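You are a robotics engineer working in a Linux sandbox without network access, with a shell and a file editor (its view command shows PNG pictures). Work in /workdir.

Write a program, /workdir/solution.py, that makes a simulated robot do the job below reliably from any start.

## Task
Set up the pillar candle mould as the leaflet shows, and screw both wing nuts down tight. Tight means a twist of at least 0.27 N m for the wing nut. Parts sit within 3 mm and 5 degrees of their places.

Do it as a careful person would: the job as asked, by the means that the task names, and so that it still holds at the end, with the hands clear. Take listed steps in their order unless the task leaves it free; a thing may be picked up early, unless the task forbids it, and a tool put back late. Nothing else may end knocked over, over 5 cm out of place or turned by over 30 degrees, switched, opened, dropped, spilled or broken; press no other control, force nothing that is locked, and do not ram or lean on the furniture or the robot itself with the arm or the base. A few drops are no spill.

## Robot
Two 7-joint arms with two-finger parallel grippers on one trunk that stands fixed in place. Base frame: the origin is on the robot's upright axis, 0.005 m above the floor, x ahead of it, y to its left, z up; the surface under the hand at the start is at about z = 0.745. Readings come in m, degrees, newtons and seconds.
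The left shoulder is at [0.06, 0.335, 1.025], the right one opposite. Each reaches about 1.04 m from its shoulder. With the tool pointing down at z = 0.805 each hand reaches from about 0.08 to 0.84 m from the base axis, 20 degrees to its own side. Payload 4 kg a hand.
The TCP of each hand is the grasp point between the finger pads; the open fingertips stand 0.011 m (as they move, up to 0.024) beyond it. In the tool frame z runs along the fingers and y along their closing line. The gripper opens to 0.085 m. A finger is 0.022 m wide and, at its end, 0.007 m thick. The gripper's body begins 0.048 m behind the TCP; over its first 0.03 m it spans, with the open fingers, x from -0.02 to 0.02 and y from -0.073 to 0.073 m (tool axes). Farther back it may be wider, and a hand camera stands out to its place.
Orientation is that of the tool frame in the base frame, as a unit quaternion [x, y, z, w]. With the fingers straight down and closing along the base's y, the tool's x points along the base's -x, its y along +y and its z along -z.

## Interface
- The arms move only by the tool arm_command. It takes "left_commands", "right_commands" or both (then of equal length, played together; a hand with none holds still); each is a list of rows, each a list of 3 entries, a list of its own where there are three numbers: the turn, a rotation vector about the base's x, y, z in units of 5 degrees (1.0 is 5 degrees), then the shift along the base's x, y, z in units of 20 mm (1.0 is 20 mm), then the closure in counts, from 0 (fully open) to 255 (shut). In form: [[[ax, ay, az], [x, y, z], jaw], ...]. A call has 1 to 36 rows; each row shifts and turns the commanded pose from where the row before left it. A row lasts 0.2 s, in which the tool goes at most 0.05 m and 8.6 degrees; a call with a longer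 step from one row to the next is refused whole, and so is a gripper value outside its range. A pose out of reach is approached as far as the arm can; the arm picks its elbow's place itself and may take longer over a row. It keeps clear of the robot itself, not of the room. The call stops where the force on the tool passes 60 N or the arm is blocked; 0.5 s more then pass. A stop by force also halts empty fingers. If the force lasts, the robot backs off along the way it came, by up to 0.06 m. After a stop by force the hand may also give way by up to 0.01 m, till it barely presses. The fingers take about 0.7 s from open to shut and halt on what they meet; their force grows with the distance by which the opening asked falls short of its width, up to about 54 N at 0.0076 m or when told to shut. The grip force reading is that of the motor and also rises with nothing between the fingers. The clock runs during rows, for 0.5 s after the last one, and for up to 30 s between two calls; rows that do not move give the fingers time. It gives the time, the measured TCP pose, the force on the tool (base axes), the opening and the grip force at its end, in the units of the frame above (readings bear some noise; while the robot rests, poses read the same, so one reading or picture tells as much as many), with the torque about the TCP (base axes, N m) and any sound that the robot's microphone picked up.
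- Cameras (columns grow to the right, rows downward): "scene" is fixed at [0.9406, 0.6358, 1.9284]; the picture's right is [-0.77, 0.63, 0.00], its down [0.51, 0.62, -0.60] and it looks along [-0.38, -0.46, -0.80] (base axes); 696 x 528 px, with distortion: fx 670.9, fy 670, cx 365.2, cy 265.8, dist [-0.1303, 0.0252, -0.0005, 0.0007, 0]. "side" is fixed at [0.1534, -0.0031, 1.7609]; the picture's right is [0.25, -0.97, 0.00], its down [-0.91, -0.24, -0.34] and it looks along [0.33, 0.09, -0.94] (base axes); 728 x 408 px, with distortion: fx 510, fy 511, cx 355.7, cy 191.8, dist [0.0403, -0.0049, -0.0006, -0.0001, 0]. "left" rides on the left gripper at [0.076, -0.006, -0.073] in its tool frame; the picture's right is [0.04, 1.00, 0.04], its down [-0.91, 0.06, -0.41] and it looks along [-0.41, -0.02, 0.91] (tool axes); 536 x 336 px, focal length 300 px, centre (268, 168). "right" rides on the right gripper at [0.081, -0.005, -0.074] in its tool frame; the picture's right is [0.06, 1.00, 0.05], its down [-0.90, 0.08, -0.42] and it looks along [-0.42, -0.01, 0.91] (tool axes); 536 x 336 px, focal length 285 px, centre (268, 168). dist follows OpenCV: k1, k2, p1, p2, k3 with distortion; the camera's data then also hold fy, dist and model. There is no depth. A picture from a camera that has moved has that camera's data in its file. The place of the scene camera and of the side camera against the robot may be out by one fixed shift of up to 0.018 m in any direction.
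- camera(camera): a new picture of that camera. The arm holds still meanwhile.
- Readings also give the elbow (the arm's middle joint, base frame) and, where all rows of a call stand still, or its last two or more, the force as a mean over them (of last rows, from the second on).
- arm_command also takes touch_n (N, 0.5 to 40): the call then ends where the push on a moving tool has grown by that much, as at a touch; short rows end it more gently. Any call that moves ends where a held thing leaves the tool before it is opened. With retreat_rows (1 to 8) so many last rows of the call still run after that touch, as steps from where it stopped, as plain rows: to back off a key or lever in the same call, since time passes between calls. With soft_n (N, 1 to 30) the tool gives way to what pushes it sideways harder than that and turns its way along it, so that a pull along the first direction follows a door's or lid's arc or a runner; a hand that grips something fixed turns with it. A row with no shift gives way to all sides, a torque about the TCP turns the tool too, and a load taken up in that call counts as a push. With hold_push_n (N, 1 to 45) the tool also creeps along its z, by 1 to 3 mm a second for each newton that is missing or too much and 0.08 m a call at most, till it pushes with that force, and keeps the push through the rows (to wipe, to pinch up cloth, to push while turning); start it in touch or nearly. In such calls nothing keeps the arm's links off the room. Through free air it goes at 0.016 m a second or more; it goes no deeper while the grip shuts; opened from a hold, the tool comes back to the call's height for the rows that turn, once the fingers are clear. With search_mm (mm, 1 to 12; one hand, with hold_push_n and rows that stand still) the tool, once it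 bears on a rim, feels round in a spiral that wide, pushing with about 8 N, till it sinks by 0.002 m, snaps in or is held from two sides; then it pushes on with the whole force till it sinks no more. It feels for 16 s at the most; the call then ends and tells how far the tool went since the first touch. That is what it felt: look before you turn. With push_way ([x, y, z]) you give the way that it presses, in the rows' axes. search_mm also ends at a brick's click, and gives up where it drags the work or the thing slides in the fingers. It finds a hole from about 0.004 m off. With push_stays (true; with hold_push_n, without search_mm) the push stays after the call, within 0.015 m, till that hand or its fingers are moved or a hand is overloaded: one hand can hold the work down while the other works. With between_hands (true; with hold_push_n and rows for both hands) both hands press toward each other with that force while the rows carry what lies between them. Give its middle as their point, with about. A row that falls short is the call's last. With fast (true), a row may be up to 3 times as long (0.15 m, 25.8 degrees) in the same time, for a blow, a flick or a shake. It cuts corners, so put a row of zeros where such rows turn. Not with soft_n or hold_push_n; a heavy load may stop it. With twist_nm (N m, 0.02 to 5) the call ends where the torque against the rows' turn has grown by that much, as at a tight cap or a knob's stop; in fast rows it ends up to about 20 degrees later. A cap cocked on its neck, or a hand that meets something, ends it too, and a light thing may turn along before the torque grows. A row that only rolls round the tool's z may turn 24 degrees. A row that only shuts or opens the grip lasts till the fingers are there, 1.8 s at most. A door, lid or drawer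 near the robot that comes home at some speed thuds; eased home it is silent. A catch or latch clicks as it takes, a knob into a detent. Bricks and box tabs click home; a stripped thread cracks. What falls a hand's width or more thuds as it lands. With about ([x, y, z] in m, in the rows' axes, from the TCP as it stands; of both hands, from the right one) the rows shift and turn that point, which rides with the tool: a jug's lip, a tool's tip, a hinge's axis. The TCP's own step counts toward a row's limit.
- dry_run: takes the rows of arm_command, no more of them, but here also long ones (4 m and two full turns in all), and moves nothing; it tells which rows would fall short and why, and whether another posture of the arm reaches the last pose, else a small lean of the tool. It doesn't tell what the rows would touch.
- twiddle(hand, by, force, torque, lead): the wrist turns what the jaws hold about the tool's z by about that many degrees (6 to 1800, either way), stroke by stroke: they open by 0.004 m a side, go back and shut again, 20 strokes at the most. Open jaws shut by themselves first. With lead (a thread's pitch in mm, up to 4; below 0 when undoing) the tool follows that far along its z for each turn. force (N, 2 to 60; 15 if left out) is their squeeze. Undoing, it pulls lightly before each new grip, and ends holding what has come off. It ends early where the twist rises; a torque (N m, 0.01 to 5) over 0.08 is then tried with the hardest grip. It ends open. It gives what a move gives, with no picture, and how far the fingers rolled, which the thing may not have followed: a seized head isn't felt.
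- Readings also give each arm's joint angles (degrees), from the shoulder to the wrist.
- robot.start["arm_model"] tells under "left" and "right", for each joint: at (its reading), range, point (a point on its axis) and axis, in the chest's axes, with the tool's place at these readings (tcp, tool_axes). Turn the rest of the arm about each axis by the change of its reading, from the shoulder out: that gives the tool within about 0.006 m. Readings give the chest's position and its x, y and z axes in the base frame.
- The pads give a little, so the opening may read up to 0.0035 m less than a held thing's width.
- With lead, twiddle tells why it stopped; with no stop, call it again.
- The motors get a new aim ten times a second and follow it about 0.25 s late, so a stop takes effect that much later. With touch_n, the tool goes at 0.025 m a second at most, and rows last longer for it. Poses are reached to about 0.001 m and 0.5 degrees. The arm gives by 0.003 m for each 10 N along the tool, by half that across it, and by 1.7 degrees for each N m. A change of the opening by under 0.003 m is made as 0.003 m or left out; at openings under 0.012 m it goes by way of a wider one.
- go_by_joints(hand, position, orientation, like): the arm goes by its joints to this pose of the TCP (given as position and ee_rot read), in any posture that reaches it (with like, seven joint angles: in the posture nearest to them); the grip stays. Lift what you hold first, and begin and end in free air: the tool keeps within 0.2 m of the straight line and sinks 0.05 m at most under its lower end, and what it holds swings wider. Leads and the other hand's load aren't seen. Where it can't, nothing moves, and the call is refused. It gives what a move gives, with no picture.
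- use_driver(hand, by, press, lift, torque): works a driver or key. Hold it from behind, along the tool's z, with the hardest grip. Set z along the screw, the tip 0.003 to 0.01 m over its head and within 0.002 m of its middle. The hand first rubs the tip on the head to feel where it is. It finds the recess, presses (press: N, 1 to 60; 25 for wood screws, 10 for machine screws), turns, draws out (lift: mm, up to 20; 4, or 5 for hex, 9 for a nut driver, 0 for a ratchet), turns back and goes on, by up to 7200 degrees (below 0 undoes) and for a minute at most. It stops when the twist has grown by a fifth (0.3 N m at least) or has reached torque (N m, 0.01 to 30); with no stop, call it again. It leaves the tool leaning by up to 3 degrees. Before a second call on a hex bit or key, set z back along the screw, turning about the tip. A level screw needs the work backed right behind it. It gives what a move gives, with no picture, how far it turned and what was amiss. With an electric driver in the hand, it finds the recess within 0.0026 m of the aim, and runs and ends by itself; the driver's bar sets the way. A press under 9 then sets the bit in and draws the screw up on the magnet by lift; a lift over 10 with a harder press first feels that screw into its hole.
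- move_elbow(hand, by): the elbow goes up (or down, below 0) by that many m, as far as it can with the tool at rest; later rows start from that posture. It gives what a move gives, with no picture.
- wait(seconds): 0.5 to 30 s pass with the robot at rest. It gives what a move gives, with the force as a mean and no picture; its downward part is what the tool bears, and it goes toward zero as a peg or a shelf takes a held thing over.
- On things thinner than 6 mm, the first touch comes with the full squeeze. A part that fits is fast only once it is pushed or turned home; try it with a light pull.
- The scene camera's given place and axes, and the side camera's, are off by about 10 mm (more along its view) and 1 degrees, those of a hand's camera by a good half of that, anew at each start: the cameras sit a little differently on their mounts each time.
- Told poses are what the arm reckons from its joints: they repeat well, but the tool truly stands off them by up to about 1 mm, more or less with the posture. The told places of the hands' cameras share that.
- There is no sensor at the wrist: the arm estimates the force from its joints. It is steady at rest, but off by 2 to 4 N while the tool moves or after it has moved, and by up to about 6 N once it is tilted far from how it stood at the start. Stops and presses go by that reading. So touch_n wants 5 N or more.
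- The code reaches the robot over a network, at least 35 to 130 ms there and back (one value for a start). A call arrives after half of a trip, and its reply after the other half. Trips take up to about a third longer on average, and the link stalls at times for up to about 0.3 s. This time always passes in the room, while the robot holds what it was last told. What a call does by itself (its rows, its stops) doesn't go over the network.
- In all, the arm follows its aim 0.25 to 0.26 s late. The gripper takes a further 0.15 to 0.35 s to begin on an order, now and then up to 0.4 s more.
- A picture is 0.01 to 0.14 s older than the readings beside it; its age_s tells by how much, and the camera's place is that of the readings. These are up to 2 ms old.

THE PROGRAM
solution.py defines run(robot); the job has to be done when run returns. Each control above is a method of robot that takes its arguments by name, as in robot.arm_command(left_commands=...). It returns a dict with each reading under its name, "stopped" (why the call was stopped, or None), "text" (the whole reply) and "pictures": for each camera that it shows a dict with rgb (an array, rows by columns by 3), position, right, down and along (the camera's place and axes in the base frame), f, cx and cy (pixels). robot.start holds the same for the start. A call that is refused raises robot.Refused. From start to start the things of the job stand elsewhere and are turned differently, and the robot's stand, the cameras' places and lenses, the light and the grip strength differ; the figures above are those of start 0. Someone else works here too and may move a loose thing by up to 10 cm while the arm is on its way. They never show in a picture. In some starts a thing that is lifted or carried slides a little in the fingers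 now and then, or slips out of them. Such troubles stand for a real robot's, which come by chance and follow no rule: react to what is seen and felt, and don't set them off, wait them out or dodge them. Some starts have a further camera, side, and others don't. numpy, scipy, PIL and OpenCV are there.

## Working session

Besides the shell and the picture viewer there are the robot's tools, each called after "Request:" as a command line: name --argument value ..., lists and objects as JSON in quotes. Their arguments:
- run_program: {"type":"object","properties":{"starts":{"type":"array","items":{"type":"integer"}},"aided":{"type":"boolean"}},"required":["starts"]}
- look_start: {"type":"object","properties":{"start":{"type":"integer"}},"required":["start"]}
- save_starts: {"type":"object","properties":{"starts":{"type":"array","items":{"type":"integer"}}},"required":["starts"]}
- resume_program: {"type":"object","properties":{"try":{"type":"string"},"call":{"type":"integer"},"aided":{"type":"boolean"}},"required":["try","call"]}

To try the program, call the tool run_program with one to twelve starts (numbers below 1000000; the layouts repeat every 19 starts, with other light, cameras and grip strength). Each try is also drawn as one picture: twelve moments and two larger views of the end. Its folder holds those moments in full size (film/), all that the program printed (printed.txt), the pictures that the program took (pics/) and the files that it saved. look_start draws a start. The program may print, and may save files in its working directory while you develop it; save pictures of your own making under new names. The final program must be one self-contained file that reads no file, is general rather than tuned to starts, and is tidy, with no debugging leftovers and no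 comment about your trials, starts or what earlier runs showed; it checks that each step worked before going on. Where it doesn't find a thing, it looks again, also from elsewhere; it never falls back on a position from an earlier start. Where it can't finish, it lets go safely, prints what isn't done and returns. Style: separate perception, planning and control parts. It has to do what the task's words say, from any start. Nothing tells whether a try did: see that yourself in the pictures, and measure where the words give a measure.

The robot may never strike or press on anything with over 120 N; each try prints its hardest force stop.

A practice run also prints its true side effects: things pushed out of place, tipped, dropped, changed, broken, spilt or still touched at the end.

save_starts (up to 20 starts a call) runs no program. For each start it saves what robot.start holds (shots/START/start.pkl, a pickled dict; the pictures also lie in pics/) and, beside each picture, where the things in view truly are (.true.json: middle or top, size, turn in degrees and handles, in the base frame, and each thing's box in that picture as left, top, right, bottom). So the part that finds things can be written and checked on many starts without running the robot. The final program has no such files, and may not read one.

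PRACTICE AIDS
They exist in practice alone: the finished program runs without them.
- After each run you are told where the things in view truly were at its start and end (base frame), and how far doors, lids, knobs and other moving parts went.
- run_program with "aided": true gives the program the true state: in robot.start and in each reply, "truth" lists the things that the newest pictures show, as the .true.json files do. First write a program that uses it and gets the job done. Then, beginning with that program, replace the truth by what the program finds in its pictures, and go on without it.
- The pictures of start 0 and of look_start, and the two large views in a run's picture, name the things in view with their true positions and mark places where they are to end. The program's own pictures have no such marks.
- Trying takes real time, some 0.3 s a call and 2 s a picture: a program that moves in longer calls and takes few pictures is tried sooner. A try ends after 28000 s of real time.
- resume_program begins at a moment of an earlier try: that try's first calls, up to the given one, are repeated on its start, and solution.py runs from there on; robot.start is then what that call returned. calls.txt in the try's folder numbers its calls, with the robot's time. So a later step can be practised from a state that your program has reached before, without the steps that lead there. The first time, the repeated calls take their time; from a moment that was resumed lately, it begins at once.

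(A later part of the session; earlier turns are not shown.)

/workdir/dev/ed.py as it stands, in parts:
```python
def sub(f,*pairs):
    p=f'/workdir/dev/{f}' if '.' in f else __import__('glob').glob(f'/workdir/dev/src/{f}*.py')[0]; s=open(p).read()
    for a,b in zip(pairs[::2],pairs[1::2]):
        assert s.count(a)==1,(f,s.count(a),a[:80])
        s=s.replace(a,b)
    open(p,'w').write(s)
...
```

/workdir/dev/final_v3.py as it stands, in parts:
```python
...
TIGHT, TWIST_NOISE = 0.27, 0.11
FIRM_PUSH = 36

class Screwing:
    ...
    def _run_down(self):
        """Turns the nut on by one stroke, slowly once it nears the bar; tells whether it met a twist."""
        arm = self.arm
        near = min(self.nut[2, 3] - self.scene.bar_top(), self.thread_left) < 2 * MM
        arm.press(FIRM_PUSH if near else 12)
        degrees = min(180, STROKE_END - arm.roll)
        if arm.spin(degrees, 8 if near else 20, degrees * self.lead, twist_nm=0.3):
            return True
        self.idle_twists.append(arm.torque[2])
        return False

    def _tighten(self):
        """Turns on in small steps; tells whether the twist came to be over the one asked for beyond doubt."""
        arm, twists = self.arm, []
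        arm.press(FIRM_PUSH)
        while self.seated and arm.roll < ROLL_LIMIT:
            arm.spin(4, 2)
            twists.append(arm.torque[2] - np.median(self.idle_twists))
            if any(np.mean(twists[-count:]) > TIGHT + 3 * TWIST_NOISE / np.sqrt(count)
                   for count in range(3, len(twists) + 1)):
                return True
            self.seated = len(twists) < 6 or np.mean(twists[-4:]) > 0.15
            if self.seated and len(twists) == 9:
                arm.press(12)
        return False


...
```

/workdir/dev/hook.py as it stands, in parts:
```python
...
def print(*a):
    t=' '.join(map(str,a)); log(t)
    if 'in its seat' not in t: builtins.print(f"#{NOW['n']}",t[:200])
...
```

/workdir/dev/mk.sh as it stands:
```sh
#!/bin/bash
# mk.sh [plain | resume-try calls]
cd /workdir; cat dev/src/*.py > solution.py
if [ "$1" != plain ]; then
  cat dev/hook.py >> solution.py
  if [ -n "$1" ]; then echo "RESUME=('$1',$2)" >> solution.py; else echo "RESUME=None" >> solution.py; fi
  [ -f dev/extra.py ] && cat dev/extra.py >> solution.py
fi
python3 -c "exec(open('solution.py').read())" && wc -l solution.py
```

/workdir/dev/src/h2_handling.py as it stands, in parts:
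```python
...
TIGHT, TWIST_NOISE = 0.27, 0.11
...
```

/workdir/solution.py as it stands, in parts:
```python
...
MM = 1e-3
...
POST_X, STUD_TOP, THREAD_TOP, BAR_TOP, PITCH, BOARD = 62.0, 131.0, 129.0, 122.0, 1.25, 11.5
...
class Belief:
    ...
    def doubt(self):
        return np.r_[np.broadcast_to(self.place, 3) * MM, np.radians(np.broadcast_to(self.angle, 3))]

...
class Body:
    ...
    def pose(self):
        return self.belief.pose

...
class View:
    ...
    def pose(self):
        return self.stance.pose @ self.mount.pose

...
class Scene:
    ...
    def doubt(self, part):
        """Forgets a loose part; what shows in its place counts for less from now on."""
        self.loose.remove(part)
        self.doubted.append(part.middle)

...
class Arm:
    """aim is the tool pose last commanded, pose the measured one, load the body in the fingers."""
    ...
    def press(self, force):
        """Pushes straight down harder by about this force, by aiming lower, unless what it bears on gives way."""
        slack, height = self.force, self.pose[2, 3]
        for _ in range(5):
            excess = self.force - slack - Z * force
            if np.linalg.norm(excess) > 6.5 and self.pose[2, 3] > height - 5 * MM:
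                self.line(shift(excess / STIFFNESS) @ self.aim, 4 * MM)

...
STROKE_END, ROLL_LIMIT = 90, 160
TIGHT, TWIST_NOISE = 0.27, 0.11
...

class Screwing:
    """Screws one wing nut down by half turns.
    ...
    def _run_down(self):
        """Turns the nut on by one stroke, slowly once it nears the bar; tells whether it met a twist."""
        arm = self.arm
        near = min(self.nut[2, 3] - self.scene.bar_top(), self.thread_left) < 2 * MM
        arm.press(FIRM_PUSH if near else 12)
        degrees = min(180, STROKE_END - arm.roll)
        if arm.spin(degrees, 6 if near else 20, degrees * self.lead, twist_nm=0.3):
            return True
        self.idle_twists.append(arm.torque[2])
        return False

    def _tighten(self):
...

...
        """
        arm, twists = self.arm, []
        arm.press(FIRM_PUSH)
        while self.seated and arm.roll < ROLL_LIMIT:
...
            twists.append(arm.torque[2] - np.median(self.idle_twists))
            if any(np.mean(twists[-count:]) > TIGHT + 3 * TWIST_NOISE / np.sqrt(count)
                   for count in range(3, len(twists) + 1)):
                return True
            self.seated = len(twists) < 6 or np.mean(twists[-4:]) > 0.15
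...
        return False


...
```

Request:
resume_program --try "046_start145" --call 595 --aided true

```text
start 145: the program ran to its end; ended at 953 s after 51 calls; force stops 0; side effects: mould nut is still touched; picture: runs/048_start145/film.png
truly, at the start (base frame, m): mould base middle [0.581, -0.038, 0.82], turned 15.0 degrees; wick pin middle [0.659, 0.268, 0.825], turned 163.0 degrees; mould half middle [0.563, 0.327, 0.816], turned -63.0 degrees; mould half middle [0.531, 0.268, 0.816], turned 14.0 degrees; clamp band middle [0.558, -0.218, 0.78], turned 127.0 degrees; top bar middle [0.632, -0.333, 0.779], turned -39.0 degrees; wing nut middle [0.438, -0.414, 0.776], turned -11.0 degrees; wing nut middle [0.458, -0.221, 0.775], turned -17.0 degrees; mould half board middle [0.654, 0.272, 0.764], turned -98.0 degrees; mould clamp board middle [0.567, -0.323, 0.768], turned -98.0 degrees
truly, at the end (base frame, m): mould base middle [0.587, -0.021, 0.82], turned -37.0 degrees; wick pin middle [0.587, -0.021, 0.821], turned 68.0 degrees; mould half middle [0.577, -0.013, 0.817], turned 143.0 degrees; mould half middle [0.598, -0.029, 0.817], turned -37.0 degrees; clamp band middle [0.587, -0.021, 0.822], turned 143.0 degrees; top bar middle [0.588, -0.021, 0.868], turned -37.0 degrees; wing nut middle [0.634, -0.056, 0.883], turned -81.0 degrees; wing nut middle [0.541, 0.014, 0.883], turned -73.0 degrees; mould leaflet middle [0.872, -0.067, 0.891], turned -96.0 degrees; mould clamp board middle [0.566, -0.323, 0.768], turned -98.0 degrees; mould half board middle [0.654, 0.272, 0.764], turned -98.0 degrees
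start roll -92.7 F [-2.3 -1.9 30.6] [[-1.0], [118.0], [-37.0]]
180 True
spun roll 70.6 F [-2.  -0.2 -0.7] [[-10.0], [-45.0], [-46.0]]
pressed roll 70.7 F [-3.2 -1.7 29.7] [[-10.0], [-45.0], [-46.0]]
4 [0.28 0.32] mean 0.300 sd 0.020
   roll 77.8 F [-2.2 -1.1 30.4] [[-16.0], [-52.0], [-52.0]]
1 [0.37 0.42 0.54 0.31 0.32 0.42 0.57 0.37 0.49 0.56 0.44 0.49] mean 0.442 sd 0.086
   roll 89.9 F [ 0.  -0.7 31.7] [[-23.0], [-64.0], [-59.0]]
0.4 [0.54 0.48 0.45 0.62 0.47 0.47 0.47 0.53 0.53 0.55 0.53 0.54] mean 0.515 sd 0.046
   roll 94.6 F [-0.1 -1.  30.4] [[-25.0], [-69.0], [-61.0]]
0.0 [0.45 0.35 0.28 0.16 0.34] mean 0.316 sd 0.095
   roll 95.1 F [-0.3 -1.2 30.4] [[-25.0], [-69.0], [-61.0]]
2 [0.43 0.38 0.46 0.41 0.49 0.39] mean 0.427 sd 0.039
   roll 107.0 F [ 0.2 -0.8 29.7] [[-37.0], [-81.0], [-73.0]]
```

```bash
cd /workdir; cat dev/ed.py; cat > /tmp/e.py <<'EOF'
from ed import *
sub('h2', '''FIRM_PUSH = 36''', '''FIRM_PUSH = 42''',
'''        """Turns on in small steps; tells whether the twist came to be over the one asked for beyond doubt."""
        arm, twists = self.arm, []
        arm.press(FIRM_PUSH)
        while self.seated and arm.roll < ROLL_LIMIT:
            arm.spin(4, 2)
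''', '''        """Turns on in steps; tells whether the twist came to be over the one asked for beyond doubt.

        The steps get small once the twist is high, for from then on the base may turn along.
        """
        arm, twists = self.arm, []
        arm.press(FIRM_PUSH)
        while self.seated and arm.roll < ROLL_LIMIT:
            arm.spin(1 if sum(twists[-2:]) > 2 * TIGHT else 3, 2)
''',
'''            if self.seated and len(twists) == 9:
                arm.press(12)
''', '''            if self.seated and len(twists) == 12:
                arm.press(8)
''',
'''8 if near else 20''', '''6 if near else 20''')
EOF
cd dev; PYTHONPATH=. python3 /tmp/e.py; cd ..; dev/mk.sh plain; cat >> solution.py <<'EOF'


def run(robot):
    s = robot.start
    side = min(("left", "right"), key=lambda k: s[k + "_width"])
    def show(tag):
        r = robot.camera(camera="scene")
        b = [x for x in r["truth"] if "base" in x["name"] or "nut" in x["name"]]
        print(tag, "roll %.1f" % arm.roll, "z %.4f" % arm.pose[2, 3], "F", arm.force.round(1), [[v for k, v in x.items() if "turn" in k or "yaw" in k] for x in b])
    arm = Arm(robot, side)
    arm.opening = 0
    show("start")
    arm.press(7)
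    show("pressed")
    degrees = min(180, STROKE_END - arm.roll)
    print(degrees, arm.spin(degrees, 6, degrees * PITCH * MM / 360, twist_nm=0.3))
    show("spun")
    sc = Screwing.__new__(Screwing)
    sc.arm, sc.seated, sc.idle_twists = arm, True, [0.1]
    spin = arm.spin
    def spy(*a, **k):
        r = spin(*a, **k)
        print(a, arm.torque[2], arm.force.round(1))
        return r
    arm.spin = spy
    print(sc._tighten())
    show("end")
EOF
```

```text
def sub(f,*pairs):
    p=f'/workdir/dev/{f}' if '.' in f else __import__('glob').glob(f'/workdir/dev/src/{f}*.py')[0]; s=open(p).read()
    for a,b in zip(pairs[::2],pairs[1::2]):
        assert s.count(a)==1,(f,s.count(a),a[:80])
        s=s.replace(a,b)
    open(p,'w').write(s)
def cut(f,start,end,new):
    """replaces from the start text up to (not including) the end text; end None = end of file"""
    p=f'/workdir/dev/{f}' if '.' in f else __import__('glob').glob(f'/workdir/dev/src/{f}*.py')[0]; s=open(p).read()
    assert s.count(start)==1,(f,s.count(start),start)
    i=s.index(start); j=len(s) if end is None else s.index(end,i+1)
    open(p,'w').write(s[:i]+new+s[j:])
2449 solution.py
```

Request:
resume_program --try "046_start145" --call 595 --aided true

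```text
start 145: the program ran to its end; ended at 926 s after 16 calls; force stops 0; side effects: mould nut is still touched; picture: runs/049_start145/film.png
truly, at the start (base frame, m): mould base middle [0.581, -0.038, 0.82], turned 15.0 degrees; wick pin middle [0.659, 0.268, 0.825], turned 163.0 degrees; mould half middle [0.563, 0.327, 0.816], turned -63.0 degrees; mould half middle [0.531, 0.268, 0.816], turned 14.0 degrees; clamp band middle [0.558, -0.218, 0.78], turned 127.0 degrees; top bar middle [0.632, -0.333, 0.779], turned -39.0 degrees; wing nut middle [0.438, -0.414, 0.776], turned -11.0 degrees; wing nut middle [0.458, -0.221, 0.775], turned -17.0 degrees; mould half board middle [0.654, 0.272, 0.764], turned -98.0 degrees; mould clamp board middle [0.567, -0.323, 0.768], turned -98.0 degrees
truly, at the end (base frame, m): mould base middle [0.574, -0.047, 0.82], turned -7.0 degrees; wick pin middle [0.574, -0.048, 0.821], turned 97.0 degrees; mould half middle [0.561, -0.046, 0.817], turned 172.0 degrees; mould half middle [0.588, -0.049, 0.817], turned -8.0 degrees; clamp band middle [0.574, -0.047, 0.822], turned 172.0 degrees; top bar middle [0.575, -0.047, 0.868], turned -8.0 degrees; wing nut middle [0.632, -0.055, 0.883], turned -45.0 degrees; wing nut middle [0.517, -0.04, 0.883], turned -43.0 degrees; mould leaflet middle [0.872, -0.067, 0.891], turned -96.0 degrees; mould clamp board middle [0.566, -0.323, 0.768], turned -98.0 degrees; mould half board middle [0.654, 0.272, 0.764], turned -98.0 degrees
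start roll -92.7 z 0.9093 F [-2.3 -1.9 30.6] [[-1.0], [118.0], [-37.0]]
pressed roll -92.7 z 0.9082 F [-2.5 -2.4 33.7] [[-1.0], [118.0], [-37.0]]
180 True
spun roll 62.6 z 0.9074 F [-1.8  0.  -1.5] [[-3.0], [-37.0], [-39.0]]
(3, 2) 0.2 [-3.2 -1.6 36.4]
(3, 2) 0.56 [-3.  -2.8 35.6]
(1, 2) 0.55 [-3.9 -2.5 35.3]
(1, 2) 0.52 [-2.4 -0.9 36.9]
(1, 2) 0.57 [-2.2 -1.2 35.9]
True
end roll 70.6 z 0.9074 F [-2.2 -1.2 35.9] [[-7.0], [-45.0], [-43.0]]
```

```bash
cd /workdir; dev/mk.sh plain; cat >> solution.py <<'EOF'


def run(robot):
    s = robot.start
    side = min(("left", "right"), key=lambda k: s[k + "_width"])
    def show(tag):
        r = robot.camera(camera="scene")
        b = [[v for k, v in x.items() if "turn" in k or "yaw" in k][0] for x in r["truth"] if "base" in x["name"] or "nut" in x["name"]]
        print(tag, "roll %.1f" % arm.roll, "z %.4f" % arm.pose[2, 3], "F", arm.force.round(1), b, "rel", b[1] - b[0])
    arm = Arm(robot, side)
    arm.opening = 0
    print([x for x in robot.camera(camera="scene")["truth"] if "nut" in x["name"]][0])
    arm.press(18)
    show("pressed")
    degrees = 20 - arm.roll
    arm.spin(degrees, 6, degrees * PITCH * MM / 360)
    for i in range(22):
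        tw = []
        for _ in range(5):
            arm.spin(0.6, 2)
            tw.append(arm.torque[2])
        show("twist %.2f" % np.mean(tw))
EOF
```

```text
2449 solution.py
```

Request:
resume_program --try "046_start145" --call 595 --aided true

```text
start 145: the program ran to its end; ended at 1009 s after 139 calls; force stops 0; side effects: mould nut is still touched; picture: runs/050_start145/film.png
truly, at the start (base frame, m): mould base middle [0.581, -0.038, 0.82], turned 15.0 degrees; wick pin middle [0.659, 0.268, 0.825], turned 163.0 degrees; mould half middle [0.563, 0.327, 0.816], turned -63.0 degrees; mould half middle [0.531, 0.268, 0.816], turned 14.0 degrees; clamp band middle [0.558, -0.218, 0.78], turned 127.0 degrees; top bar middle [0.632, -0.333, 0.779], turned -39.0 degrees; wing nut middle [0.438, -0.414, 0.776], turned -11.0 degrees; wing nut middle [0.458, -0.221, 0.775], turned -17.0 degrees; mould half board middle [0.654, 0.272, 0.764], turned -98.0 degrees; mould clamp board middle [0.567, -0.323, 0.768], turned -98.0 degrees
truly, at the end (base frame, m): mould base middle [0.575, -0.043, 0.82], turned -13.0 degrees; wick pin middle [0.575, -0.043, 0.821], turned 92.0 degrees; mould half middle [0.562, -0.04, 0.817], turned 167.0 degrees; mould half middle [0.588, -0.046, 0.817], turned -13.0 degrees; clamp band middle [0.575, -0.043, 0.822], turned 167.0 degrees; top bar middle [0.575, -0.042, 0.868], turned -13.0 degrees; wing nut middle [0.632, -0.055, 0.883], turned -59.0 degrees; wing nut middle [0.518, -0.03, 0.883], turned -49.0 degrees; mould leaflet middle [0.872, -0.067, 0.891], turned -96.0 degrees; mould clamp board middle [0.566, -0.323, 0.768], turned -98.0 degrees; mould half board middle [0.654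, 0.272, 0.764], turned -98.0 degrees
{'name': 'wing nut', 'centre': [0.627, -0.057, 0.884], 'size': [0.036, 0.015, 0.021], 'yaw': 118.0, 'tilt': 0, 'foot_top_z': [0.873, 0.894]}
pressed roll -92.7 z 0.9078 F [-4.4 -3.  45.5] [-1.0, 118.0, -37.0] rel 119.0
twist 0.13 roll 23.0 z 0.9071 F [-6.3 -3.  44.4] [-1.0, 3.0, -37.0] rel 4.0
twist 0.08 roll 25.9 z 0.9071 F [-7.  -5.  44.2] [-1.0, 0.0, -37.0] rel 1.0
twist 0.15 roll 29.0 z 0.9071 F [-6.  -4.9 43.6] [-1.0, -3.0, -37.0] rel -2.0
twist 0.07 roll 31.9 z 0.9071 F [-7.5 -3.5 44.3] [-1.0, -6.0, -37.0] rel -5.0
twist 0.12 roll 34.9 z 0.9071 F [-7.4 -2.6 43.2] [-1.0, -9.0, -37.0] rel -8.0
twist 0.19 roll 37.7 z 0.9071 F [-8.6 -4.4 43.3] [-1.0, -12.0, -37.0] rel -11.0
twist 0.14 roll 40.8 z 0.9071 F [-7.  -4.4 43.1] [-1.0, -15.0, -37.0] rel -14.0
twist 0.18 roll 43.7 z 0.9071 F [-6.2 -5.3 45.4] [-1.0, -18.0, -37.0] rel -17.0
twist 0.28 roll 46.7 z 0.9071 F [-5.2 -4.9 44.5] [-1.0, -21.0, -37.0] rel -20.0
twist 0.34 roll 49.8 z 0.9071 F [-7.7 -5.  44. ] [-1.0, -24.0, -37.0] rel -23.0
twist 0.33 roll 52.6 z 0.9074 F [-3.5 -2.5 43. ] [-2.0, -27.0, -38.0] rel -25.0
twist 0.26 roll 55.4 z 0.9074 F [-4.4 -3.1 41.1] [-2.0, -30.0, -38.0] rel -28.0
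twist 0.35 roll 58.2 z 0.9074 F [-4.1 -3.5 43.2] [-2.0, -32.0, -38.0] rel -30.0
twist 0.45 roll 61.4 z 0.9074 F [-4.4 -0.8 42. ] [-2.0, -35.0, -38.0] rel -33.0
twist 0.67 roll 64.1 z 0.9072 F [-5.6 -3.2 43.3] [-3.0, -38.0, -39.0] rel -35.0
twist 0.59 roll 67.1 z 0.9074 F [-2.5 -2.5 41.9] [-4.0, -41.0, -40.0] rel -37.0
twist 0.45 roll 69.9 z 0.9072 F [-2.6 -1.7 40.9] [-5.0, -44.0, -41.0] rel -39.0
twist 0.42 roll 73.2 z 0.9072 F [-1.  -0.3 40. ] [-6.0, -47.0, -42.0] rel -41.0
twist 0.49 roll 76.3 z 0.9073 F [-0.4 -1.  41.6] [-8.0, -50.0, -44.0] rel -42.0
twist 0.48 roll 79.0 z 0.9073 F [ 1.  -1.6 41.1] [-9.0, -53.0, -45.0] rel -44.0
twist 0.59 roll 81.9 z 0.9072 F [ 0.9 -0.1 40.6] [-11.0, -56.0, -47.0] rel -45.0
twist 0.64 roll 84.9 z 0.9072 F [ 1.8 -1.2 41.1] [-13.0, -59.0, -49.0] rel -46.0
```

```bash
cd /workdir; cat > /tmp/sim.py <<'EOF'
import numpy as np
rng=np.random.default_rng(0)
def one(small,big,thr,slip,slope,minn):
    b=rng.normal(0.03,0.04)
    idle=np.median([0.11,*rng.normal(b,0.11,7)])
    tw=rng.uniform(0.1,0.4); ts=[]; turned=0
    while True:
        st=small if sum(ts[-2:])>2*thr else big
        new=tw+slope*st
        lim=slip*(1.2 if len(ts)>=12 else 1)
        if new>lim: turned+=(new-max(lim,tw))/slope; new=max(lim,tw)
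        tw=new
        ts.append(tw+rng.normal(b,0.11)-idle)
        c=np.cumsum(ts[::-1]); n=np.arange(1,len(ts)+1)
        if ((c/n>0.27+0.33/np.sqrt(n))&(n>=minn)).any() or len(ts)>90: return tw,turned,len(ts)
for slip in (0.5,0.8):
  for small,big,thr,minn in ((4,4,.27,3),(1,3,.27,3),(1,4,.27,3),(1,4,.35,3),(1.5,4,.35,3),(1,4,.35,4),(1,4,.4,4),(2,4,.3,3)):
    r=np.array([one(small,big,thr,slip,0.012,minn) for _ in range(6000)])
    print(slip,small,big,thr,minn,'P(<.27) %.4f P(<.32) %.4f mean %.2f turned mean %.1f p95 %.1f p99 %.1f'%((r[:,0]<.27).mean(),(r[:,0]<.32).mean(),r[:,0].mean(),r[:,1].mean(),*np.percentile(r[:,1],[95,99])))
EOF
python3 /tmp/sim.py
```

```text
0.5 4 4 0.27 3 P(<.27) 0.0000 P(<.32) 0.0002 mean 0.49 turned mean 5.6 p95 19.9 p99 29.2
0.5 1 3 0.27 3 P(<.27) 0.0013 P(<.32) 0.0123 mean 0.45 turned mean 0.2 p95 1.8 p99 5.3
0.5 1 4 0.27 3 P(<.27) 0.0005 P(<.32) 0.0077 mean 0.46 turned mean 0.5 p95 3.6 p99 8.2
0.5 1 4 0.35 3 P(<.27) 0.0005 P(<.32) 0.0048 mean 0.47 turned mean 1.8 p95 9.3 p99 17.0
0.5 1.5 4 0.35 3 P(<.27) 0.0002 P(<.32) 0.0030 mean 0.47 turned mean 2.2 p95 10.9 p99 18.5
0.5 1 4 0.35 4 P(<.27) 0.0000 P(<.32) 0.0033 mean 0.47 turned mean 1.8 p95 9.3 p99 16.2
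0.5 1 4 0.4 4 P(<.27) 0.0000 P(<.32) 0.0025 mean 0.48 turned mean 3.1 p95 14.3 p99 23.6
0.5 2 4 0.3 3 P(<.27) 0.0002 P(<.32) 0.0018 mean 0.48 turned mean 2.1 p95 9.8 p99 17.1
0.8 4 4 0.27 3 P(<.27) 0.0000 P(<.32) 0.0008 mean 0.53 turned mean 0.0 p95 0.0 p99 0.0
0.8 1 3 0.27 3 P(<.27) 0.0008 P(<.32) 0.0107 mean 0.45 turned mean 0.0 p95 0.0 p99 0.0
0.8 1 4 0.27 3 P(<.27) 0.0005 P(<.32) 0.0077 mean 0.46 turned mean 0.0 p95 0.0 p99 0.0
0.8 1 4 0.35 3 P(<.27) 0.0003 P(<.32) 0.0050 mean 0.48 turned mean 0.0 p95 0.0 p99 0.0
0.8 1.5 4 0.35 3 P(<.27) 0.0002 P(<.32) 0.0035 mean 0.49 turned mean 0.0 p95 0.0 p99 0.0
0.8 1 4 0.35 4 P(<.27) 0.0002 P(<.32) 0.0032 mean 0.49 turned mean 0.0 p95 0.0 p99 0.0
0.8 1 4 0.4 4 P(<.27) 0.0007 P(<.32) 0.0025 mean 0.50 turned mean 0.0 p95 0.0 p99 0.0
0.8 2 4 0.3 3 P(<.27) 0.0000 P(<.32) 0.0032 mean 0.49 turned mean 0.0 p95 0.0 p99 0.0
```

```bash
cd /workdir; cat > /tmp/e.py <<'EOF'
from ed import *
sub('h2', '''arm.spin(1 if sum(twists[-2:]) > 2 * TIGHT else 3, 2)''', '''arm.spin(1.5 if sum(twists[-2:]) > 2 * TIGHT + TWIST_NOISE else 4, 2)''')
EOF
cd dev; PYTHONPATH=. python3 /tmp/e.py; cd ..; grep -n "arm.spin(1" dev/src/h2*; dev/mk.sh plain; cat dev/src/d1_fit.py; cat dev/hook.py
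```

```text
227:            arm.spin(1.5 if sum(twists[-2:]) > 2 * TIGHT + TWIST_NOISE else 4, 2)
2449 solution.py
# ======================================================================
# Perception: shapes are fitted to the edges in the hand cameras' pictures
# ======================================================================

HALO = {"fingers": 0.7, "board": -1.5, "sticks": -0.5}


class Belief:
    """A pose that pictures may correct, with the doubt about it (mm, degrees) in the axes that it is given in."""

    def __init__(self, pose, place=50.0, angle=50.0):
        self.renew(pose, place, angle)

    def renew(self, pose, place, angle):
        self.pose = self.prior = pose
        self.place, self.angle = place, angle

    def doubt(self):
        return np.r_[np.broadcast_to(self.place, 3) * MM, np.radians(np.broadcast_to(self.angle, 3))]

    def drift(self):
        return np.r_[self.pose[:3, 3] - self.prior[:3, 3], twist_of(self.pose @ inverse(self.prior))[3:]]

    def correct(self, twist):
        self.pose = about(self.pose[:3, 3], nudge(twist)) @ self.pose


@dataclass(eq=False)
class Body:
    """A thing at rest in the base frame or, while it is held, in the tool frame."""
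    kind: str
    shape: Shape
    belief: Belief
    held: bool = False

    @property
    def pose(self):
        return self.belief.pose

    @property
    def middle(self):
        return apply(self.pose, self.shape.middle)

    def at(self, pose, *doubt, held=False):
        return Body(self.kind, self.shape, Belief(pose, *doubt), held)


def touches(shape, pose, bodies, margin):
    """Whether the shape at this pose comes nearer than the margin to one of the bodies."""
    for body in bodies:
        local = inverse(body.pose) @ pose
        middle = apply(local, shape.middle)
        if np.linalg.norm(middle - np.clip(middle, *body.shape.bounds)) > shape.radius + margin:
            continue
        if (body.shape.distance(apply(local, shape.skin), margin) < margin
                or shape.distance(apply(inverse(local), body.shape.skin), margin) < margin):
            return True
    return False


def camera_pose(picture):
    axes = Rotation.from_matrix(np.c_[picture["right"], picture["down"], picture["along"]]).as_matrix()
    return pose_of(axes, picture["position"])


class View:
    """A picture of a hand's camera. The mount is the camera's pose on the tool, the stance the tool's."""

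    def __init__(self, picture, mount, width):
        self.rgb, self.mount = picture["rgb"], mount
        self.focal, self.centre = picture["f"], np.array([picture["cx"], picture["cy"]]) - 0.5
        self.stance = Belief(camera_pose(picture) @ inverse(mount.prior), 0.4, 0.06)
        self.fingers = Body("fingers", fingers(width), Belief(np.eye(4)), held=True)
        rows, columns = np.indices(self.rgb.shape[:2])
        rise = np.linalg.inv(self.lens)[2]
        self.downward = columns * rise[0] + rows * rise[1] + rise[2] < -0.1

    @property
    def pose(self):
        return self.stance.pose @ self.mount.pose

    @property
    def lens(self):
        """From a ray in the base frame's axes to its pixel, in homogeneous form."""
        return np.r_[np.c_[np.eye(2) * self.focal, self.centre], [Z]] @ self.pose[:3, :3].T

    def pose_of(self, body):
        return self.stance.pose @ body.pose if body.held else body.pose

    def project(self, points):
        local = apply(inverse(self.pose), points)
        depth = np.maximum(local[..., 2], 1e-3)
        return local[..., :2] / depth[..., None] * self.focal + self.centre, depth

    def frames(self, pixels, margin=3):
        return ((pixels > margin) & (pixels < np.array(self.rgb.shape[1::-1]) - 1 - margin)).all(axis=-1)

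    def shows(self, points, others):
        """Which points are in the picture and not behind the other bodies."""
        shown = self.frames(self.project(points)[0])
        for other in others:
            local = inverse(self.pose_of(other))
            shown[shown] = ~other.shape.hides(apply(local, self.pose[:3, 3]), apply(local, points[shown]),
                                              HALO.get(other.kind, 0.3) * MM)
        return shown

    def silhouette(self, bodies, grown=0):
        """Which pixels the bodies cover."""
        mask = np.zeros(self.rgb.shape[:2], np.uint8)
        for body in bodies:
            for corners in body.shape.corners:
                pixels, depth = self.project(apply(self.pose_of(body), corners))
                if depth.min() > 0.01:
                    cv2.fillConvexPoly(mask, cv2.convexHull(np.round(pixels).astype(np.int32)), 1)
        return cv2.dilate(mask, disc(grown)) > 0

    def outline(self, body, others=()):
        """The body's edge points that show: places, pixels and the edges' normals in the picture."""
        pose = self.pose_of(body)
        points, tangents = body.shape.edges_from(apply(inverse(pose), self.pose[:3, 3]))
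        points, tangents = apply(pose, points), tangents @ pose[:3, :3].T
        pixels, depth = self.project(points)
        along = self.project(points + tangents * 1e-4)[0] - pixels
        shown = np.linalg.norm(along, axis=1) * depth / self.focal > 0.3e-4
        shown &= self.shows(points, [other for other in (*others, self.fingers) if other is not body])
        return points[shown], pixels[shown], unit(along[shown]) @ np.array([[0, 1], [-1, 0]])

    def find_edges(self, pixels, normals, reach):
        """For each pixel the way along its normal to the likeliest edge, and that edge's clarity (0 to 1)."""
        if not len(pixels):
            return np.zeros(0), np.zeros(0)
        steps = np.arange(-reach - 1.5, reach + 1.6, 0.5)
        places = pixels[:, None] + steps[:, None] * normals[:, None]
        sideways = (normals @ np.array([[0, 1.5], [-1.5, 0]]))[:, None]
        profile = sum(sample(smoothed(self), places + k * sideways) for k in (-1, 0, 1)) / 3
        slope = np.linalg.norm(profile[:, 4:] - profile[:, :-4], axis=2)
        before, here, after = slope[:, :-2], slope[:, 1:-1], slope[:, 2:]
        offsets = steps[3:-3] + 0.25 * (after - before) / np.maximum(2 * here - before - after, 1e-6)
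        floor = 4 + 0.06 * profile.mean(axis=(1, 2))[:, None]
        clarity = np.where((here >= before) & (here > after), np.clip(1 - floor / (here + 1e-6), 0, 1), 0)
        merit = clarity * here ** 0.3 * np.exp(-1.5 * (steps[3:-3] / reach) ** 2)
        best = np.arange(len(pixels)), merit.argmax(axis=1)
        return np.where(clarity[best] > 0, offsets[best], 0), clarity[best]


@lru_cache(maxsize=12)
def smoothed(view):
    return cv2.GaussianBlur(view.rgb.astype(np.float32), (0, 0), 0.6)


def sample(image, pixels):
    return cv2.remap(image, pixels.astype(np.float32), None, cv2.INTER_LINEAR, borderMode=cv2.BORDER_REPLICATE)


@lru_cache(maxsize=10)
def edge_maps(view):
    """For each of eight directions, how near each pixel is to a clear edge with that normal."""
    image = smoothed(view)
    gx, gy = (cv2.Sobel(image, -1, dx, 1 - dx, scale=1 / 8) for dx in (1, 0))
    cos, sin = (cv2.GaussianBlur(term.sum(axis=2), (0, 0), 0.7) for term in (gx * gx - gy * gy, 2 * gx * gy))
    strength, angle = np.sqrt((gx * gx + gy * gy).sum(axis=2)), np.arctan2(sin, cos) / 2
    pixels, normals = np.indices(angle.shape)[::-1].transpose(1, 2, 0), np.dstack([np.cos(angle), np.sin(angle)])
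    crest = (strength >= sample(strength, pixels + normals)) & (strength >= sample(strength, pixels - normals))
    clarity = crest * np.clip(1.3 - 1.3 * (2.5 + 0.03 * image.mean(axis=2)) / (strength + 1e-6), 0, 1)
    maps = np.zeros((8, *angle.shape), np.float32)
    for i in range(8):
        own = clarity * np.clip(1.6 - abs((angle * 8 / np.pi - i + 4) % 8 - 4), 0, 1)
        maps[i, 1:-1, 1:-1] = np.max([share * cv2.dilate(own, disc(radius))
                                      for radius, share in enumerate((1, 0.85, 0.5, 0.2))], axis=0)[1:-1, 1:-1]
    return maps - 0.6 * maps.mean(axis=0)


def disc(radius):
    return cv2.getStructuringElement(cv2.MORPH_ELLIPSE, (2 * int(radius) + 1,) * 2)


def lattice(reach, step):
    """The points of a square grid about the origin."""
    line = np.arange(-(reach // step), reach // step + 1) * step
    return np.stack(np.meshgrid(line, line), axis=-1).reshape(-1, 2)


def edge_support(view, columns, rows, normals):
    """The evidence that edges with these normals pass through the pixels, summed along the last axis."""
    maps = edge_maps(view)
    _, height, width = maps.shape
    layers = np.round(np.arctan2(normals[:, 1], normals[:, 0]) * 8 / np.pi).astype(np.int32) % 8
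    columns, rows = (np.clip(at + 0.5, 0, size - 1).astype(np.int32) for at, size in ((columns, width), (rows, height)))
    return maps.take((layers * height + rows) * width + columns).sum(axis=-1)


def match_edges(view, pixels, normals, reach):
    """As View.find_edges; beyond a reach of 8 pixels the outline is first slid as a whole."""
    if reach <= 8 or len(pixels) < 10:
        return view.find_edges(pixels, normals, min(reach, 8))
    slides, few = lattice(reach, 2), slice(None, None, len(pixels) // 150 + 1)
    support = edge_support(view, *(pixels[few].T[:, None] + slides.T[..., None]), normals[few])
    support = ndimage.gaussian_filter(support.reshape(int(np.sqrt(len(slides))), -1), 0.8).ravel()
    slide = slides[(support * (1 - 0.15 * (slides ** 2).sum(axis=1) / reach ** 2)).argmax()]
    miss, clarity = view.find_edges(pixels + slide, normals, 6)
    return miss + normals @ slide, clarity


def fit(sightings, free, others=(), reaches=(8, 5, 3, 2, 2), sized=None):
    """Moves the free beliefs until the bodies' edges lie on those in the pictures.

    sightings are pairs of a view and a body. The body given as sized may also grow or
    shrink; the factor by which it did is returned.
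    """
    column = {belief: slice(6 * i, 6 * i + 6) for i, belief in enumerate(free)}
    count, growth = 6 * len(free) + 1, 1.0
    for reach in reaches:
        rows, misses, weights = [], [], []
        for view, body in sightings:
            points, pixels, normals = view.outline(body, others)
            miss, clarity = match_edges(view, pixels, normals, reach)
            depth = view.project(points)[1]
            pull = np.c_[normals * view.focal, -((pixels - view.centre) * normals).sum(axis=1)]
            pull = pull / depth[:, None] @ view.pose[:3, :3].T
            links = [(view.mount, view.pose, -1), (body.belief, view.pose_of(body), 1)]
            if not body.held:
                links.append((view.stance, view.stance.pose, -1))
            row = np.zeros((len(points), count))
            for belief, pose, sign in links:
                if belief in column:
                    axes = pose[:3, :3] @ belief.pose[:3, :3].T
                    row[:, column[belief]] = sign * np.c_[pull @ axes, np.cross(points - pose[:3, 3], pull) @ axes]
            if body is sized:
                row[:, -1] = ((points - body.pose[:3, 3]) * pull).sum(axis=1)
            rows.append(row)
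            misses.append(miss)
            weights.append(clarity * min(1.0, 120 / (len(points) + 1)))
        rows, misses, weights = np.vstack(rows), np.concatenate(misses), np.concatenate(weights)
        stiffness = np.concatenate([belief.doubt() for belief in free] + [[0.05]]) ** -2
        drift = np.concatenate([belief.drift() for belief in free] + [[0]])
        change = np.zeros(count)
        for spread in np.geomspace(reach, max(0.5, reach / 5), 5):
            trust = weights / (1 + ((misses - rows @ change) / spread) ** 2) ** 1.5
            change = np.linalg.solve((rows.T * trust) @ rows + np.diag(stiffness),
                                     (rows.T * trust) @ misses - stiffness * drift)
        for belief in free:
            belief.correct(change[column[belief]])
        if sized:
            sized.shape = sized.shape.scaled(1 + change[-1])
            growth *= 1 + change[-1]
    return growth


def agreement(views, body, others=()):
    """The share of the body's visible edges that the pictures bear out; those in a rare direction weigh more."""
    found = total = 0.0
    for view in views:
        _, pixels, normals = view.outline(body, others)
        miss, clarity = view.find_edges(pixels, normals, 3)
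        spread = normals.T @ normals / (len(miss) + 1) + 0.03 * np.eye(2)
        weights = (normals @ np.linalg.inv(spread) * normals).sum(axis=1) / 1.9
        found += weights @ (np.minimum(1, 2 * clarity) * np.exp(-0.5 * miss ** 2))
        total += weights.sum()
    return found / (total + 10)




# ---------------- development hook ----------------
import pickle,time,sys,os,traceback
np.set_printoptions(precision=1,suppress=True,linewidth=250)
NAME={'base':'mould base','half':'mould half','pin':'wick pin','band':'clamp band','bar':'top bar','nut':'wing nut'}
REC=[]; NOW={'clock':0,'truth':[],'n':0}; OVER=[]
def say(*a): log(f"#{NOW['n']} {NOW['clock']:.0f}s",' '.join(' '.join(str(x) for x in a).split()).replace('[ ','[').replace(' ]',']'))
import builtins
def log(*t):
    with open(OUT+'/log.txt','a') as f: f.write(' '.join(t)+'\n')
def print(*a):
    t=' '.join(map(str,a)); log(t)
    if 'in its seat' not in t: builtins.print(f"#{NOW['n']}",t[:200])
class Tape:
    def __init__(s,robot,past=(),start=None):
        s.robot,s.past=robot,list(past); s.start=start or robot.start; s.Refused=robot.Refused
    def __getattr__(s,name):
        def call(**k):
            if len(REC)>1300: raise RuntimeError('too many calls')
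            if s.past:
                n,_,r=s.past.pop(0); assert n==name,f'tape diverges at {len(REC)}: {n} {name}'
            else:
                try: r=getattr(s.robot,name)(**k)
                except s.Refused as e: r=str(e)
            if not isinstance(r,str) and name!='camera': r={a:b for a,b in r.items() if a!='pictures'}
            REC.append((name,k,r)); NOW['n']=len(REC)
            if isinstance(r,str): say('REFUSED',name,r[:150]); raise s.Refused(r)
            NOW['clock']=r.get('clock',NOW['clock'])
            if name=='camera': NOW['truth']=r.get('truth',[])
            odd=[f'{a}:{b}'[:170] for a,b in r.items() if 'reach' in a or a=='heard' or (a=='stopped' and b and 'asked' not in b)]
            if odd: say('!!',*odd)
            if 'search_mm' in k: say('GROPE',[l for l in r['text'].split('\n') if not l.startswith(('left','right','chest','clock','truth'))])
            return {a:b for a,b in r.items() if a!='truth'}
        return call
def err(body,pose=None):
    pose=body.pose if pose is None else pose; m=apply(pose,body.shape.middle); T=[t for t in NOW['truth'] if t['name']==NAME[body.kind]]
    if not T: return f'at {m/MM} t{tilt_of(pose):.0f}'
    t=min(T,key=lambda t:np.linalg.norm(t['centre']-m)); return f"err {(m-t['centre'])/MM} t{tilt_of(pose):.0f}/{t['tilt']}"
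def overlay(views,bodies,others,tag):
    for v in views:
        px=[v.outline(b,others)[1] for b in bodies]; P=px[0] if len(px[0]) else np.array([[0,0],[535,335.]])
        c=(P.min(0)+P.max(0))/2; k=240/(np.ptp(P,axis=0).max()+40); M=np.c_[np.eye(2)*k,120-c*k]
        im=cv2.warpAffine(np.ascontiguousarray(v.rgb[...,::-1]),M,(240,240),flags=cv2.INTER_CUBIC)
        for q,col in zip(px,[(0,255,0)]+[(0,200,255)]*9):
            for p in (q-c)*k+120: cv2.circle(im,(int(p[0]*16),int(p[1]*16)),7,col,-1,cv2.LINE_AA,4)
        cv2.putText(im,f"{NOW['n']} {tag}",(2,12),0,.42,(255,0,255),1); OVER.append(1); cv2.imwrite(f"{OUT}/{NOW['n']:04d}_{len(OVER):03d}_{tag.split()[0]}.jpg",im)
def spy(cls,name):
    def deco(f):
        old=getattr(cls,name); setattr(cls,name,lambda *a,**k:f(old,*a,**k))
    return deco
@spy(Scene,'take_stock')
def _(old,s,*a):
    n=len(s.loose); old(s,*a); say('stock',[f'{p.kind} {p.middle[:2]/MM} t{tilt_of(p.pose):.0f}' for p in s.loose[n:]])
@spy(Scene,'relocate')
def _(old,s,part,views):
    m,b=old(s,part,views); say('relocate',b.kind,f'{m:.2f}',len(views),'moved',(b.middle-part.middle)/MM,err(b)); overlay(views,[b],s.things(part),f'reloc {m:.2f}'); return m,b
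@spy(Scene,'confirm')
def _(old,s,part,view,earlier):
    m=part.middle; r=old(s,part,view,earlier); say('confirm',r,f'{agreement([view],part,s.things()):.2f}',(part.middle-m)/MM,err(part)); overlay([view],[part],s.things(),'confirm'); return r
@spy(Scene,'follow_mould')
def _(old,s,views,held=()):
    p=s.base.pose; r=old(s,views,held); t=twist_of(inverse(p)@s.base.pose)
    NOW['mould']=f"mould {r} {agreement(views,s.base,[*s.things(),*held]):.2f} {t[:3]/MM} {np.degrees(t[5]):.1f} {err(s.base).split(' t')[0]}"
    if held or not r: say(NOW['mould']); overlay(views,[*s.mould(),*held],[*s.things(),*held],'mould')
    return r
@spy(Scene,'follow_load')
def _(old,s,view,load):
    b=old(s,view,load); say('load',b.kind,f'{agreement([view],b,s.things()):.2f}',(b.middle-load.middle)/MM,np.degrees(twist_of(b.pose@inverse(load.pose))[3:]),err(b,view.pose_of(b))); overlay([view],[b],s.things(),'load'); return b
@spy(Scene,'follow_nut')
def _(old,s,view,seat,exp):
    p=old(s,view,seat,exp); b=s.kit['nut'].body(p); o=s.things(s.mounted['nut',seat])
    NOW['nut']=f"nut {agreement([view],b,o):.2f} {(p-exp)[:3,3]/MM} gap {(p[2,3]-s.bar_top())/MM:.1f} {err(b).split(' t')[0]}"; overlay([view],[b,s.base],o,'nut'); return p
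@spy(Screwing,'_grip')
def _(old,s): n=len(REC); old(s); NOW['g']=len(REC),s.arm.pose,len(REC)-n,s.arm.width
@spy(Screwing,'_note_nut')
def _(old,s,pose):
    if 'g' in NOW:
        n,at,c,w=NOW.pop('g'); h=s.arm.side; say(f'stroke {s.arm.kinematics.roll_of(at):.0f}>{s.arm.roll:.0f}','RETRY'*(c>5),f'w{w/MM:.1f}>{s.arm.width/MM:.1f} sunk {(at-s.arm.pose)[2,3]/MM:.1f}',NOW['nut'],NOW['mould'].split(' err')[0].split(' at')[0],'|',' '.join(f"{r[h+'_ft_force'][2]:.0f}/{r[h+'_ft_torque'][2]:.2f}"+'S'*bool(r['stopped']) for _,_,r in REC[n:] if not isinstance(r,str)).replace('0.','.'))
    old(s,pose)
@spy(Scene,'check_seat')
def _(old,s,part,views):
    k=s.kit[part.kind]; b=max((refit(views,k.body(part.pose,4,3),s.things(part),FROM_AFAR[i:]) for i in range(3)),key=lambda b:agreement(views,b,s.things(part))); off=min((apply(inverse(s.base.pose@q),b.middle)-k.shape.middle for q in k.seats),key=np.linalg.norm)
    a=agreement(views,b,s.things(part)); overlay(views,[b,s.base],s.things(part),f'seat {a:.2f}'); rest=[f'{m.kind} {agreement(views,m,s.things()):.2f}' for m in s.mounted.values()]
    r=old(s,part,views); say('seat',r,part.kind,f'{a:.2f}',off/MM,err(b),NOW['mould'],*rest); return r
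@spy(Planner,'plan')
def _(old,s):
    t0=time.process_time(); T=old(s)
    if isinstance(T,Push): say('plan push',T.arm.side,(T.target-s.part.pose)[:3,3]/MM,f'w{T.grasp.width/MM:.1f} off {apply(inverse(T.grasp.tool),s.part.shape.heart)[0]/MM:.0f} {time.process_time()-t0:.0f}s')
    elif T: say('plan',T.arm.side,'rough'*T.grasp.rough,f"w{T.grasp.width/MM:.1f} lean {180-tilt_of(s.part.pose@T.grasp.tool):.0f}>{180-tilt_of(T.target.pose@T.grasp.tool):.0f} seat {T.target.seat} to",T.target.pose[:3,3]/MM,f"t{tilt_of(T.target.pose):.0f} {time.process_time()-t0:.0f}s")
    return T
@spy(Handler,'pick')
def _(old,s,views):
    try: old(s,views)
    finally: say('pick',f'w{s.arm.width/MM:.1f}',twist_of(inverse(s.part.pose@s.grasp.tool)@s.arm.pose)[:3]/MM)
@spy(Arm,'feel')
def _(old,s,goal):
    r=old(s,goal)
    if s.load and (r or sys._getframe(2).f_code.co_name!='follow'): say('feel',r,((s.pose-goal)@s.load.pose)[:3,3]/MM,'f',s.force)
    elif r and sys._getframe(2).f_code.co_name!='_reach': say('touch',sys._getframe(2).f_code.co_name,(s.pose-goal)[:3,3]/MM)
    return r
OUT='ov'; plain_run=run
def run(robot):
    os.makedirs(OUT,exist_ok=True); past,start=(),None
    if RESUME: d=pickle.load(open(f'/workdir/runs/{RESUME[0]}/tape.pkl','rb')); past,start=d['rec'][:RESUME[1]],d['start']
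    tape=Tape(robot,past,start)
    try: plain_run(tape)
    except Exception as e: log(traceback.format_exc()); print('CRASH',repr(e))
    finally:
        say('cpu',time.process_time())
        if OUT=='ov': pickle.dump(dict(start=tape.start,rec=REC),open('tape.pkl','wb'))
```

```bash
cd /workdir; cat runs/046_start143/printed.txt; ls runs/046_start143/pics | grep -v json | tr '\n' ' '; cat /tmp/snap2.py /tmp/h133.py dev/smoke.py
```

```text
A pin is in its seat.
A half is in its seat.
A half is in its seat.
A band is in its seat.
Setback: the bar is no longer where it was.
Setback: the bar is not where it was thought to be.
Setback: the pin is not where it was thought to be.
Setback: the pin is not where it was thought to be.
Setback: the pin is not where it was thought to be.
Setback: the pin is not where it was thought to be.
Setback: the pin is not where it was thought to be.
Setback: the pin is not where it was thought to be.
Setback: the pin is not where it was thought to be.
Setback: the pin is not where it was thought to be.
Giving up: too many tries have failed.
Not done: placing a pin, placing a half, placing a half, placing a band, placing a bar, placing a nut, placing a nut, tightening a nut, tightening a nut.
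000_left.png 000_right.png 000_scene.png 000_side.png 001_left.png 002_right.png 009_left.png 013_left.png 016_left.png 021_right.png 025_right.png 028_right.png 034_right.png 037_right.png 041_right.png 045_right.png 051_left.png 055_left.png 059_left.png 063_left.png 067_left.png 073_left.png 082_right.png 091_right.png 096_right.png 106_right.png 112_right.png 118_left.png 121_left.png 128_left.png 137_left.png 142_left.png 152_left.png 158_left.png 163_left.png 166_left.png 174_right.png 184_right.png 188_right.png 198_right.png 203_right.png 207_right.png 210_right.png 214_right.png 221_right.png 225_right.png 235_right.png 240_right.png 246_right.png 249_right.png 254_right.png 261_right.png 264_right.png 267_right.png 270_right.png 274_right.png 278_right.png 289_right.png 293_right.png 297_right.png 301_right.png 305_right.png 309_right.png 315_right.png 327_right.png 330_right.png 333_right.png 337_right.png 340_right.png 343_right.png 347_right.png 350_right.png 355_right.png 361_right.png 365_right.png 368_right.png 372_right.png 377_right.png 381_right.png 384_right.png 388_right.png 391_right.png 394_right.png 397_right.png 403_left.png 406_left.png 411_right.png 414_right.png 418_right.png 421_right.png 424_right.png 428_right.png 431_right.png 434_right.png 437_right.png 440_right.png 445_right.png 448_right.png 454_left.png 457_left.png 460_left.png 463_left.png 466_left.png 469_left.png 472_left.png 475_left.png 480_left.png 485_left.png 489_left.png 492_left.png 495_left.png 498_left.png 502_left.png 505_left.png 508_left.png 511_left.png 515_left.png 518_left.png 521_left.png 524_left.png 528_left.png 531_left.png 534_left.png 537_left.png 542_right.png 545_right.png 548_right.png 551_right.png 555_right.png 558_right.png 563_left.png 566_left.png 569_left.png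 572_left.png 577_right.png 580_right.png 583_right.png 587_right.png 592_left.png 595_left.png 598_left.png 601_left.png 606_right.png 609_right.png 612_right.png 615_right.png 618_right.png 621_right.png 627_right.png 632_right.png 636_right.png 639_right.png 642_right.png 645_right.png 649_right.png 652_right.png 655_right.png 658_right.png 663_left.png 666_left.png 671_right.png 674_right.png 677_right.png 681_right.png 684_right.png 687_right.png 690_right.png 693_right.png 696_right.png 699_right.png 702_right.png 705_right.png 710_left.png 713_left.png 716_left.png 719_left.png 723_left.png 726_left.png 729_left.png 732_left.png 735_left.png 738_left.png 741_left.png 744_left.png 748_left.png 751_left.png 757_right.png 760_right.png 763_right.png 766_right.png 770_right.png 773_right.png 776_right.png 779_right.png 782_right.png 785_right.png 790_left.png 793_left.png 799_right.png 802_right.png 805_right.png 808_right.png 811_right.png 814_right.png 817_right.png 820_right.png 823_right.png 826_right.png 829_right.png 832_right.png 838_left.png 841_left.png 844_left.png 847_left.png 850_left.png 853_left.png 856_left.png 859_left.png 863_left.png 866_left.png 871_left.png 877_left.png _old=Planner.plan
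def _p(s):
    if NOW['n']>120: pickle.dump((s.scene,{a.side:a.mount for a in s.arms},s.part),open('/tmp/s133.pkl','wb')); raise End
    return _old(s)
Planner.plan=_p
import sys,glob,pickle,json,time
sys.modules['sol']=type(sys)('sol'); G=sys.modules['sol'].__dict__
exec(compile(open('/workdir/solution.py').read(),'sol','exec'),G); globals().update({k:v for k,v in G.items() if not k.startswith('__') and k!='print'})
import shutil,os; shutil.rmtree('/tmp/ov',ignore_errors=True); os.makedirs('/tmp/ov'); G['OUT']='/tmp/ov'
s,M,part=pickle.load(open('/tmp/s133.pkl','rb')); s.loose.remove(part)
print({k:len(list(v.leanings())) for k,v in s.kit.items()})
def V(n):
    f=glob.glob(f'runs/042_start133/pics/{n}_*.json')[0]; p=json.load(open(f)); p['rgb']=cv2.imread(f[:-4]+'png')[...,::-1].copy(); return View(p,M[f.split('_')[-1][:-5]],0.085)
def tell(tag,views,b):
    o=s.things(b); o=[t for t in o if t not in s.loose_of(s.kit['half'])]; solids=[s.table.slab,*s.table.boards,*o]
    print(tag,b.middle/MM,f't{tilt_of(b.pose):.0f} merit {merit(views,b,s.table,o):.2f} agr {agreement(views,b,o):.2f} ovl {overlap(views,b,s.table,o):.2f} unh {unhidden(views,b,o):.2f} rests {touches(b.shape,b.pose,solids,6*MM)} sunk',[t.kind for t in solids if touches(b.shape,b.pose,[t],-5*MM)],f'{time.process_time():.0f}s'); overlay(views[:2],[b],o,tag)
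for far,near in (((231,235),(246,252)),((260,264),(246,252)),((267,270),(246,252)),((302,305),(325,331)),((346,349),(447,452)),((466,469),(568,573)),((587,590),(687,695))):
    views=[V(n) for n in far]; s.follow_mould(views); s.take_stock(views,Plan.around(s.base.middle,.22),.3)
    if not s.loose_of(s.kit['half']): print(far,'none'); continue
    p=s.loose_of(s.kit['half'])[0]; tell(f'far{far[0]}',views,p)
    views=[V(n) for n in near]; s.follow_mould(views); m,b=s.relocate(p,views); tell(f'near{near[0]}',views,b); s.loose.remove(p)
"""smoke.py RUN: plays a try's replies to the current solution.py until they diverge"""
import sys,os,pickle,shutil
sys.modules['sol']=type(sys)('sol'); G=sys.modules['sol'].__dict__
exec(compile(open('/workdir/solution.py').read(),'/workdir/solution.py','exec'),G)
d=pickle.load(open('/workdir/runs/'+sys.argv[1]+'/tape.pkl','rb'))
class End(BaseException): pass
class Dummy:
    class Refused(Exception): pass
    start=d['start']
    def __getattr__(s,n): raise End
shutil.rmtree('/tmp/ov',ignore_errors=True); G['OUT']='/tmp/ov'; G['End']=End; os.makedirs('/tmp/ov')
if len(sys.argv)>2: exec(open(sys.argv[2]).read(),G)
try: G['plain_run'](G['Tape'](Dummy(),d['rec'],d['start']))
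except (End,AssertionError) as e: print('end',G['NOW']['n'],e)
```

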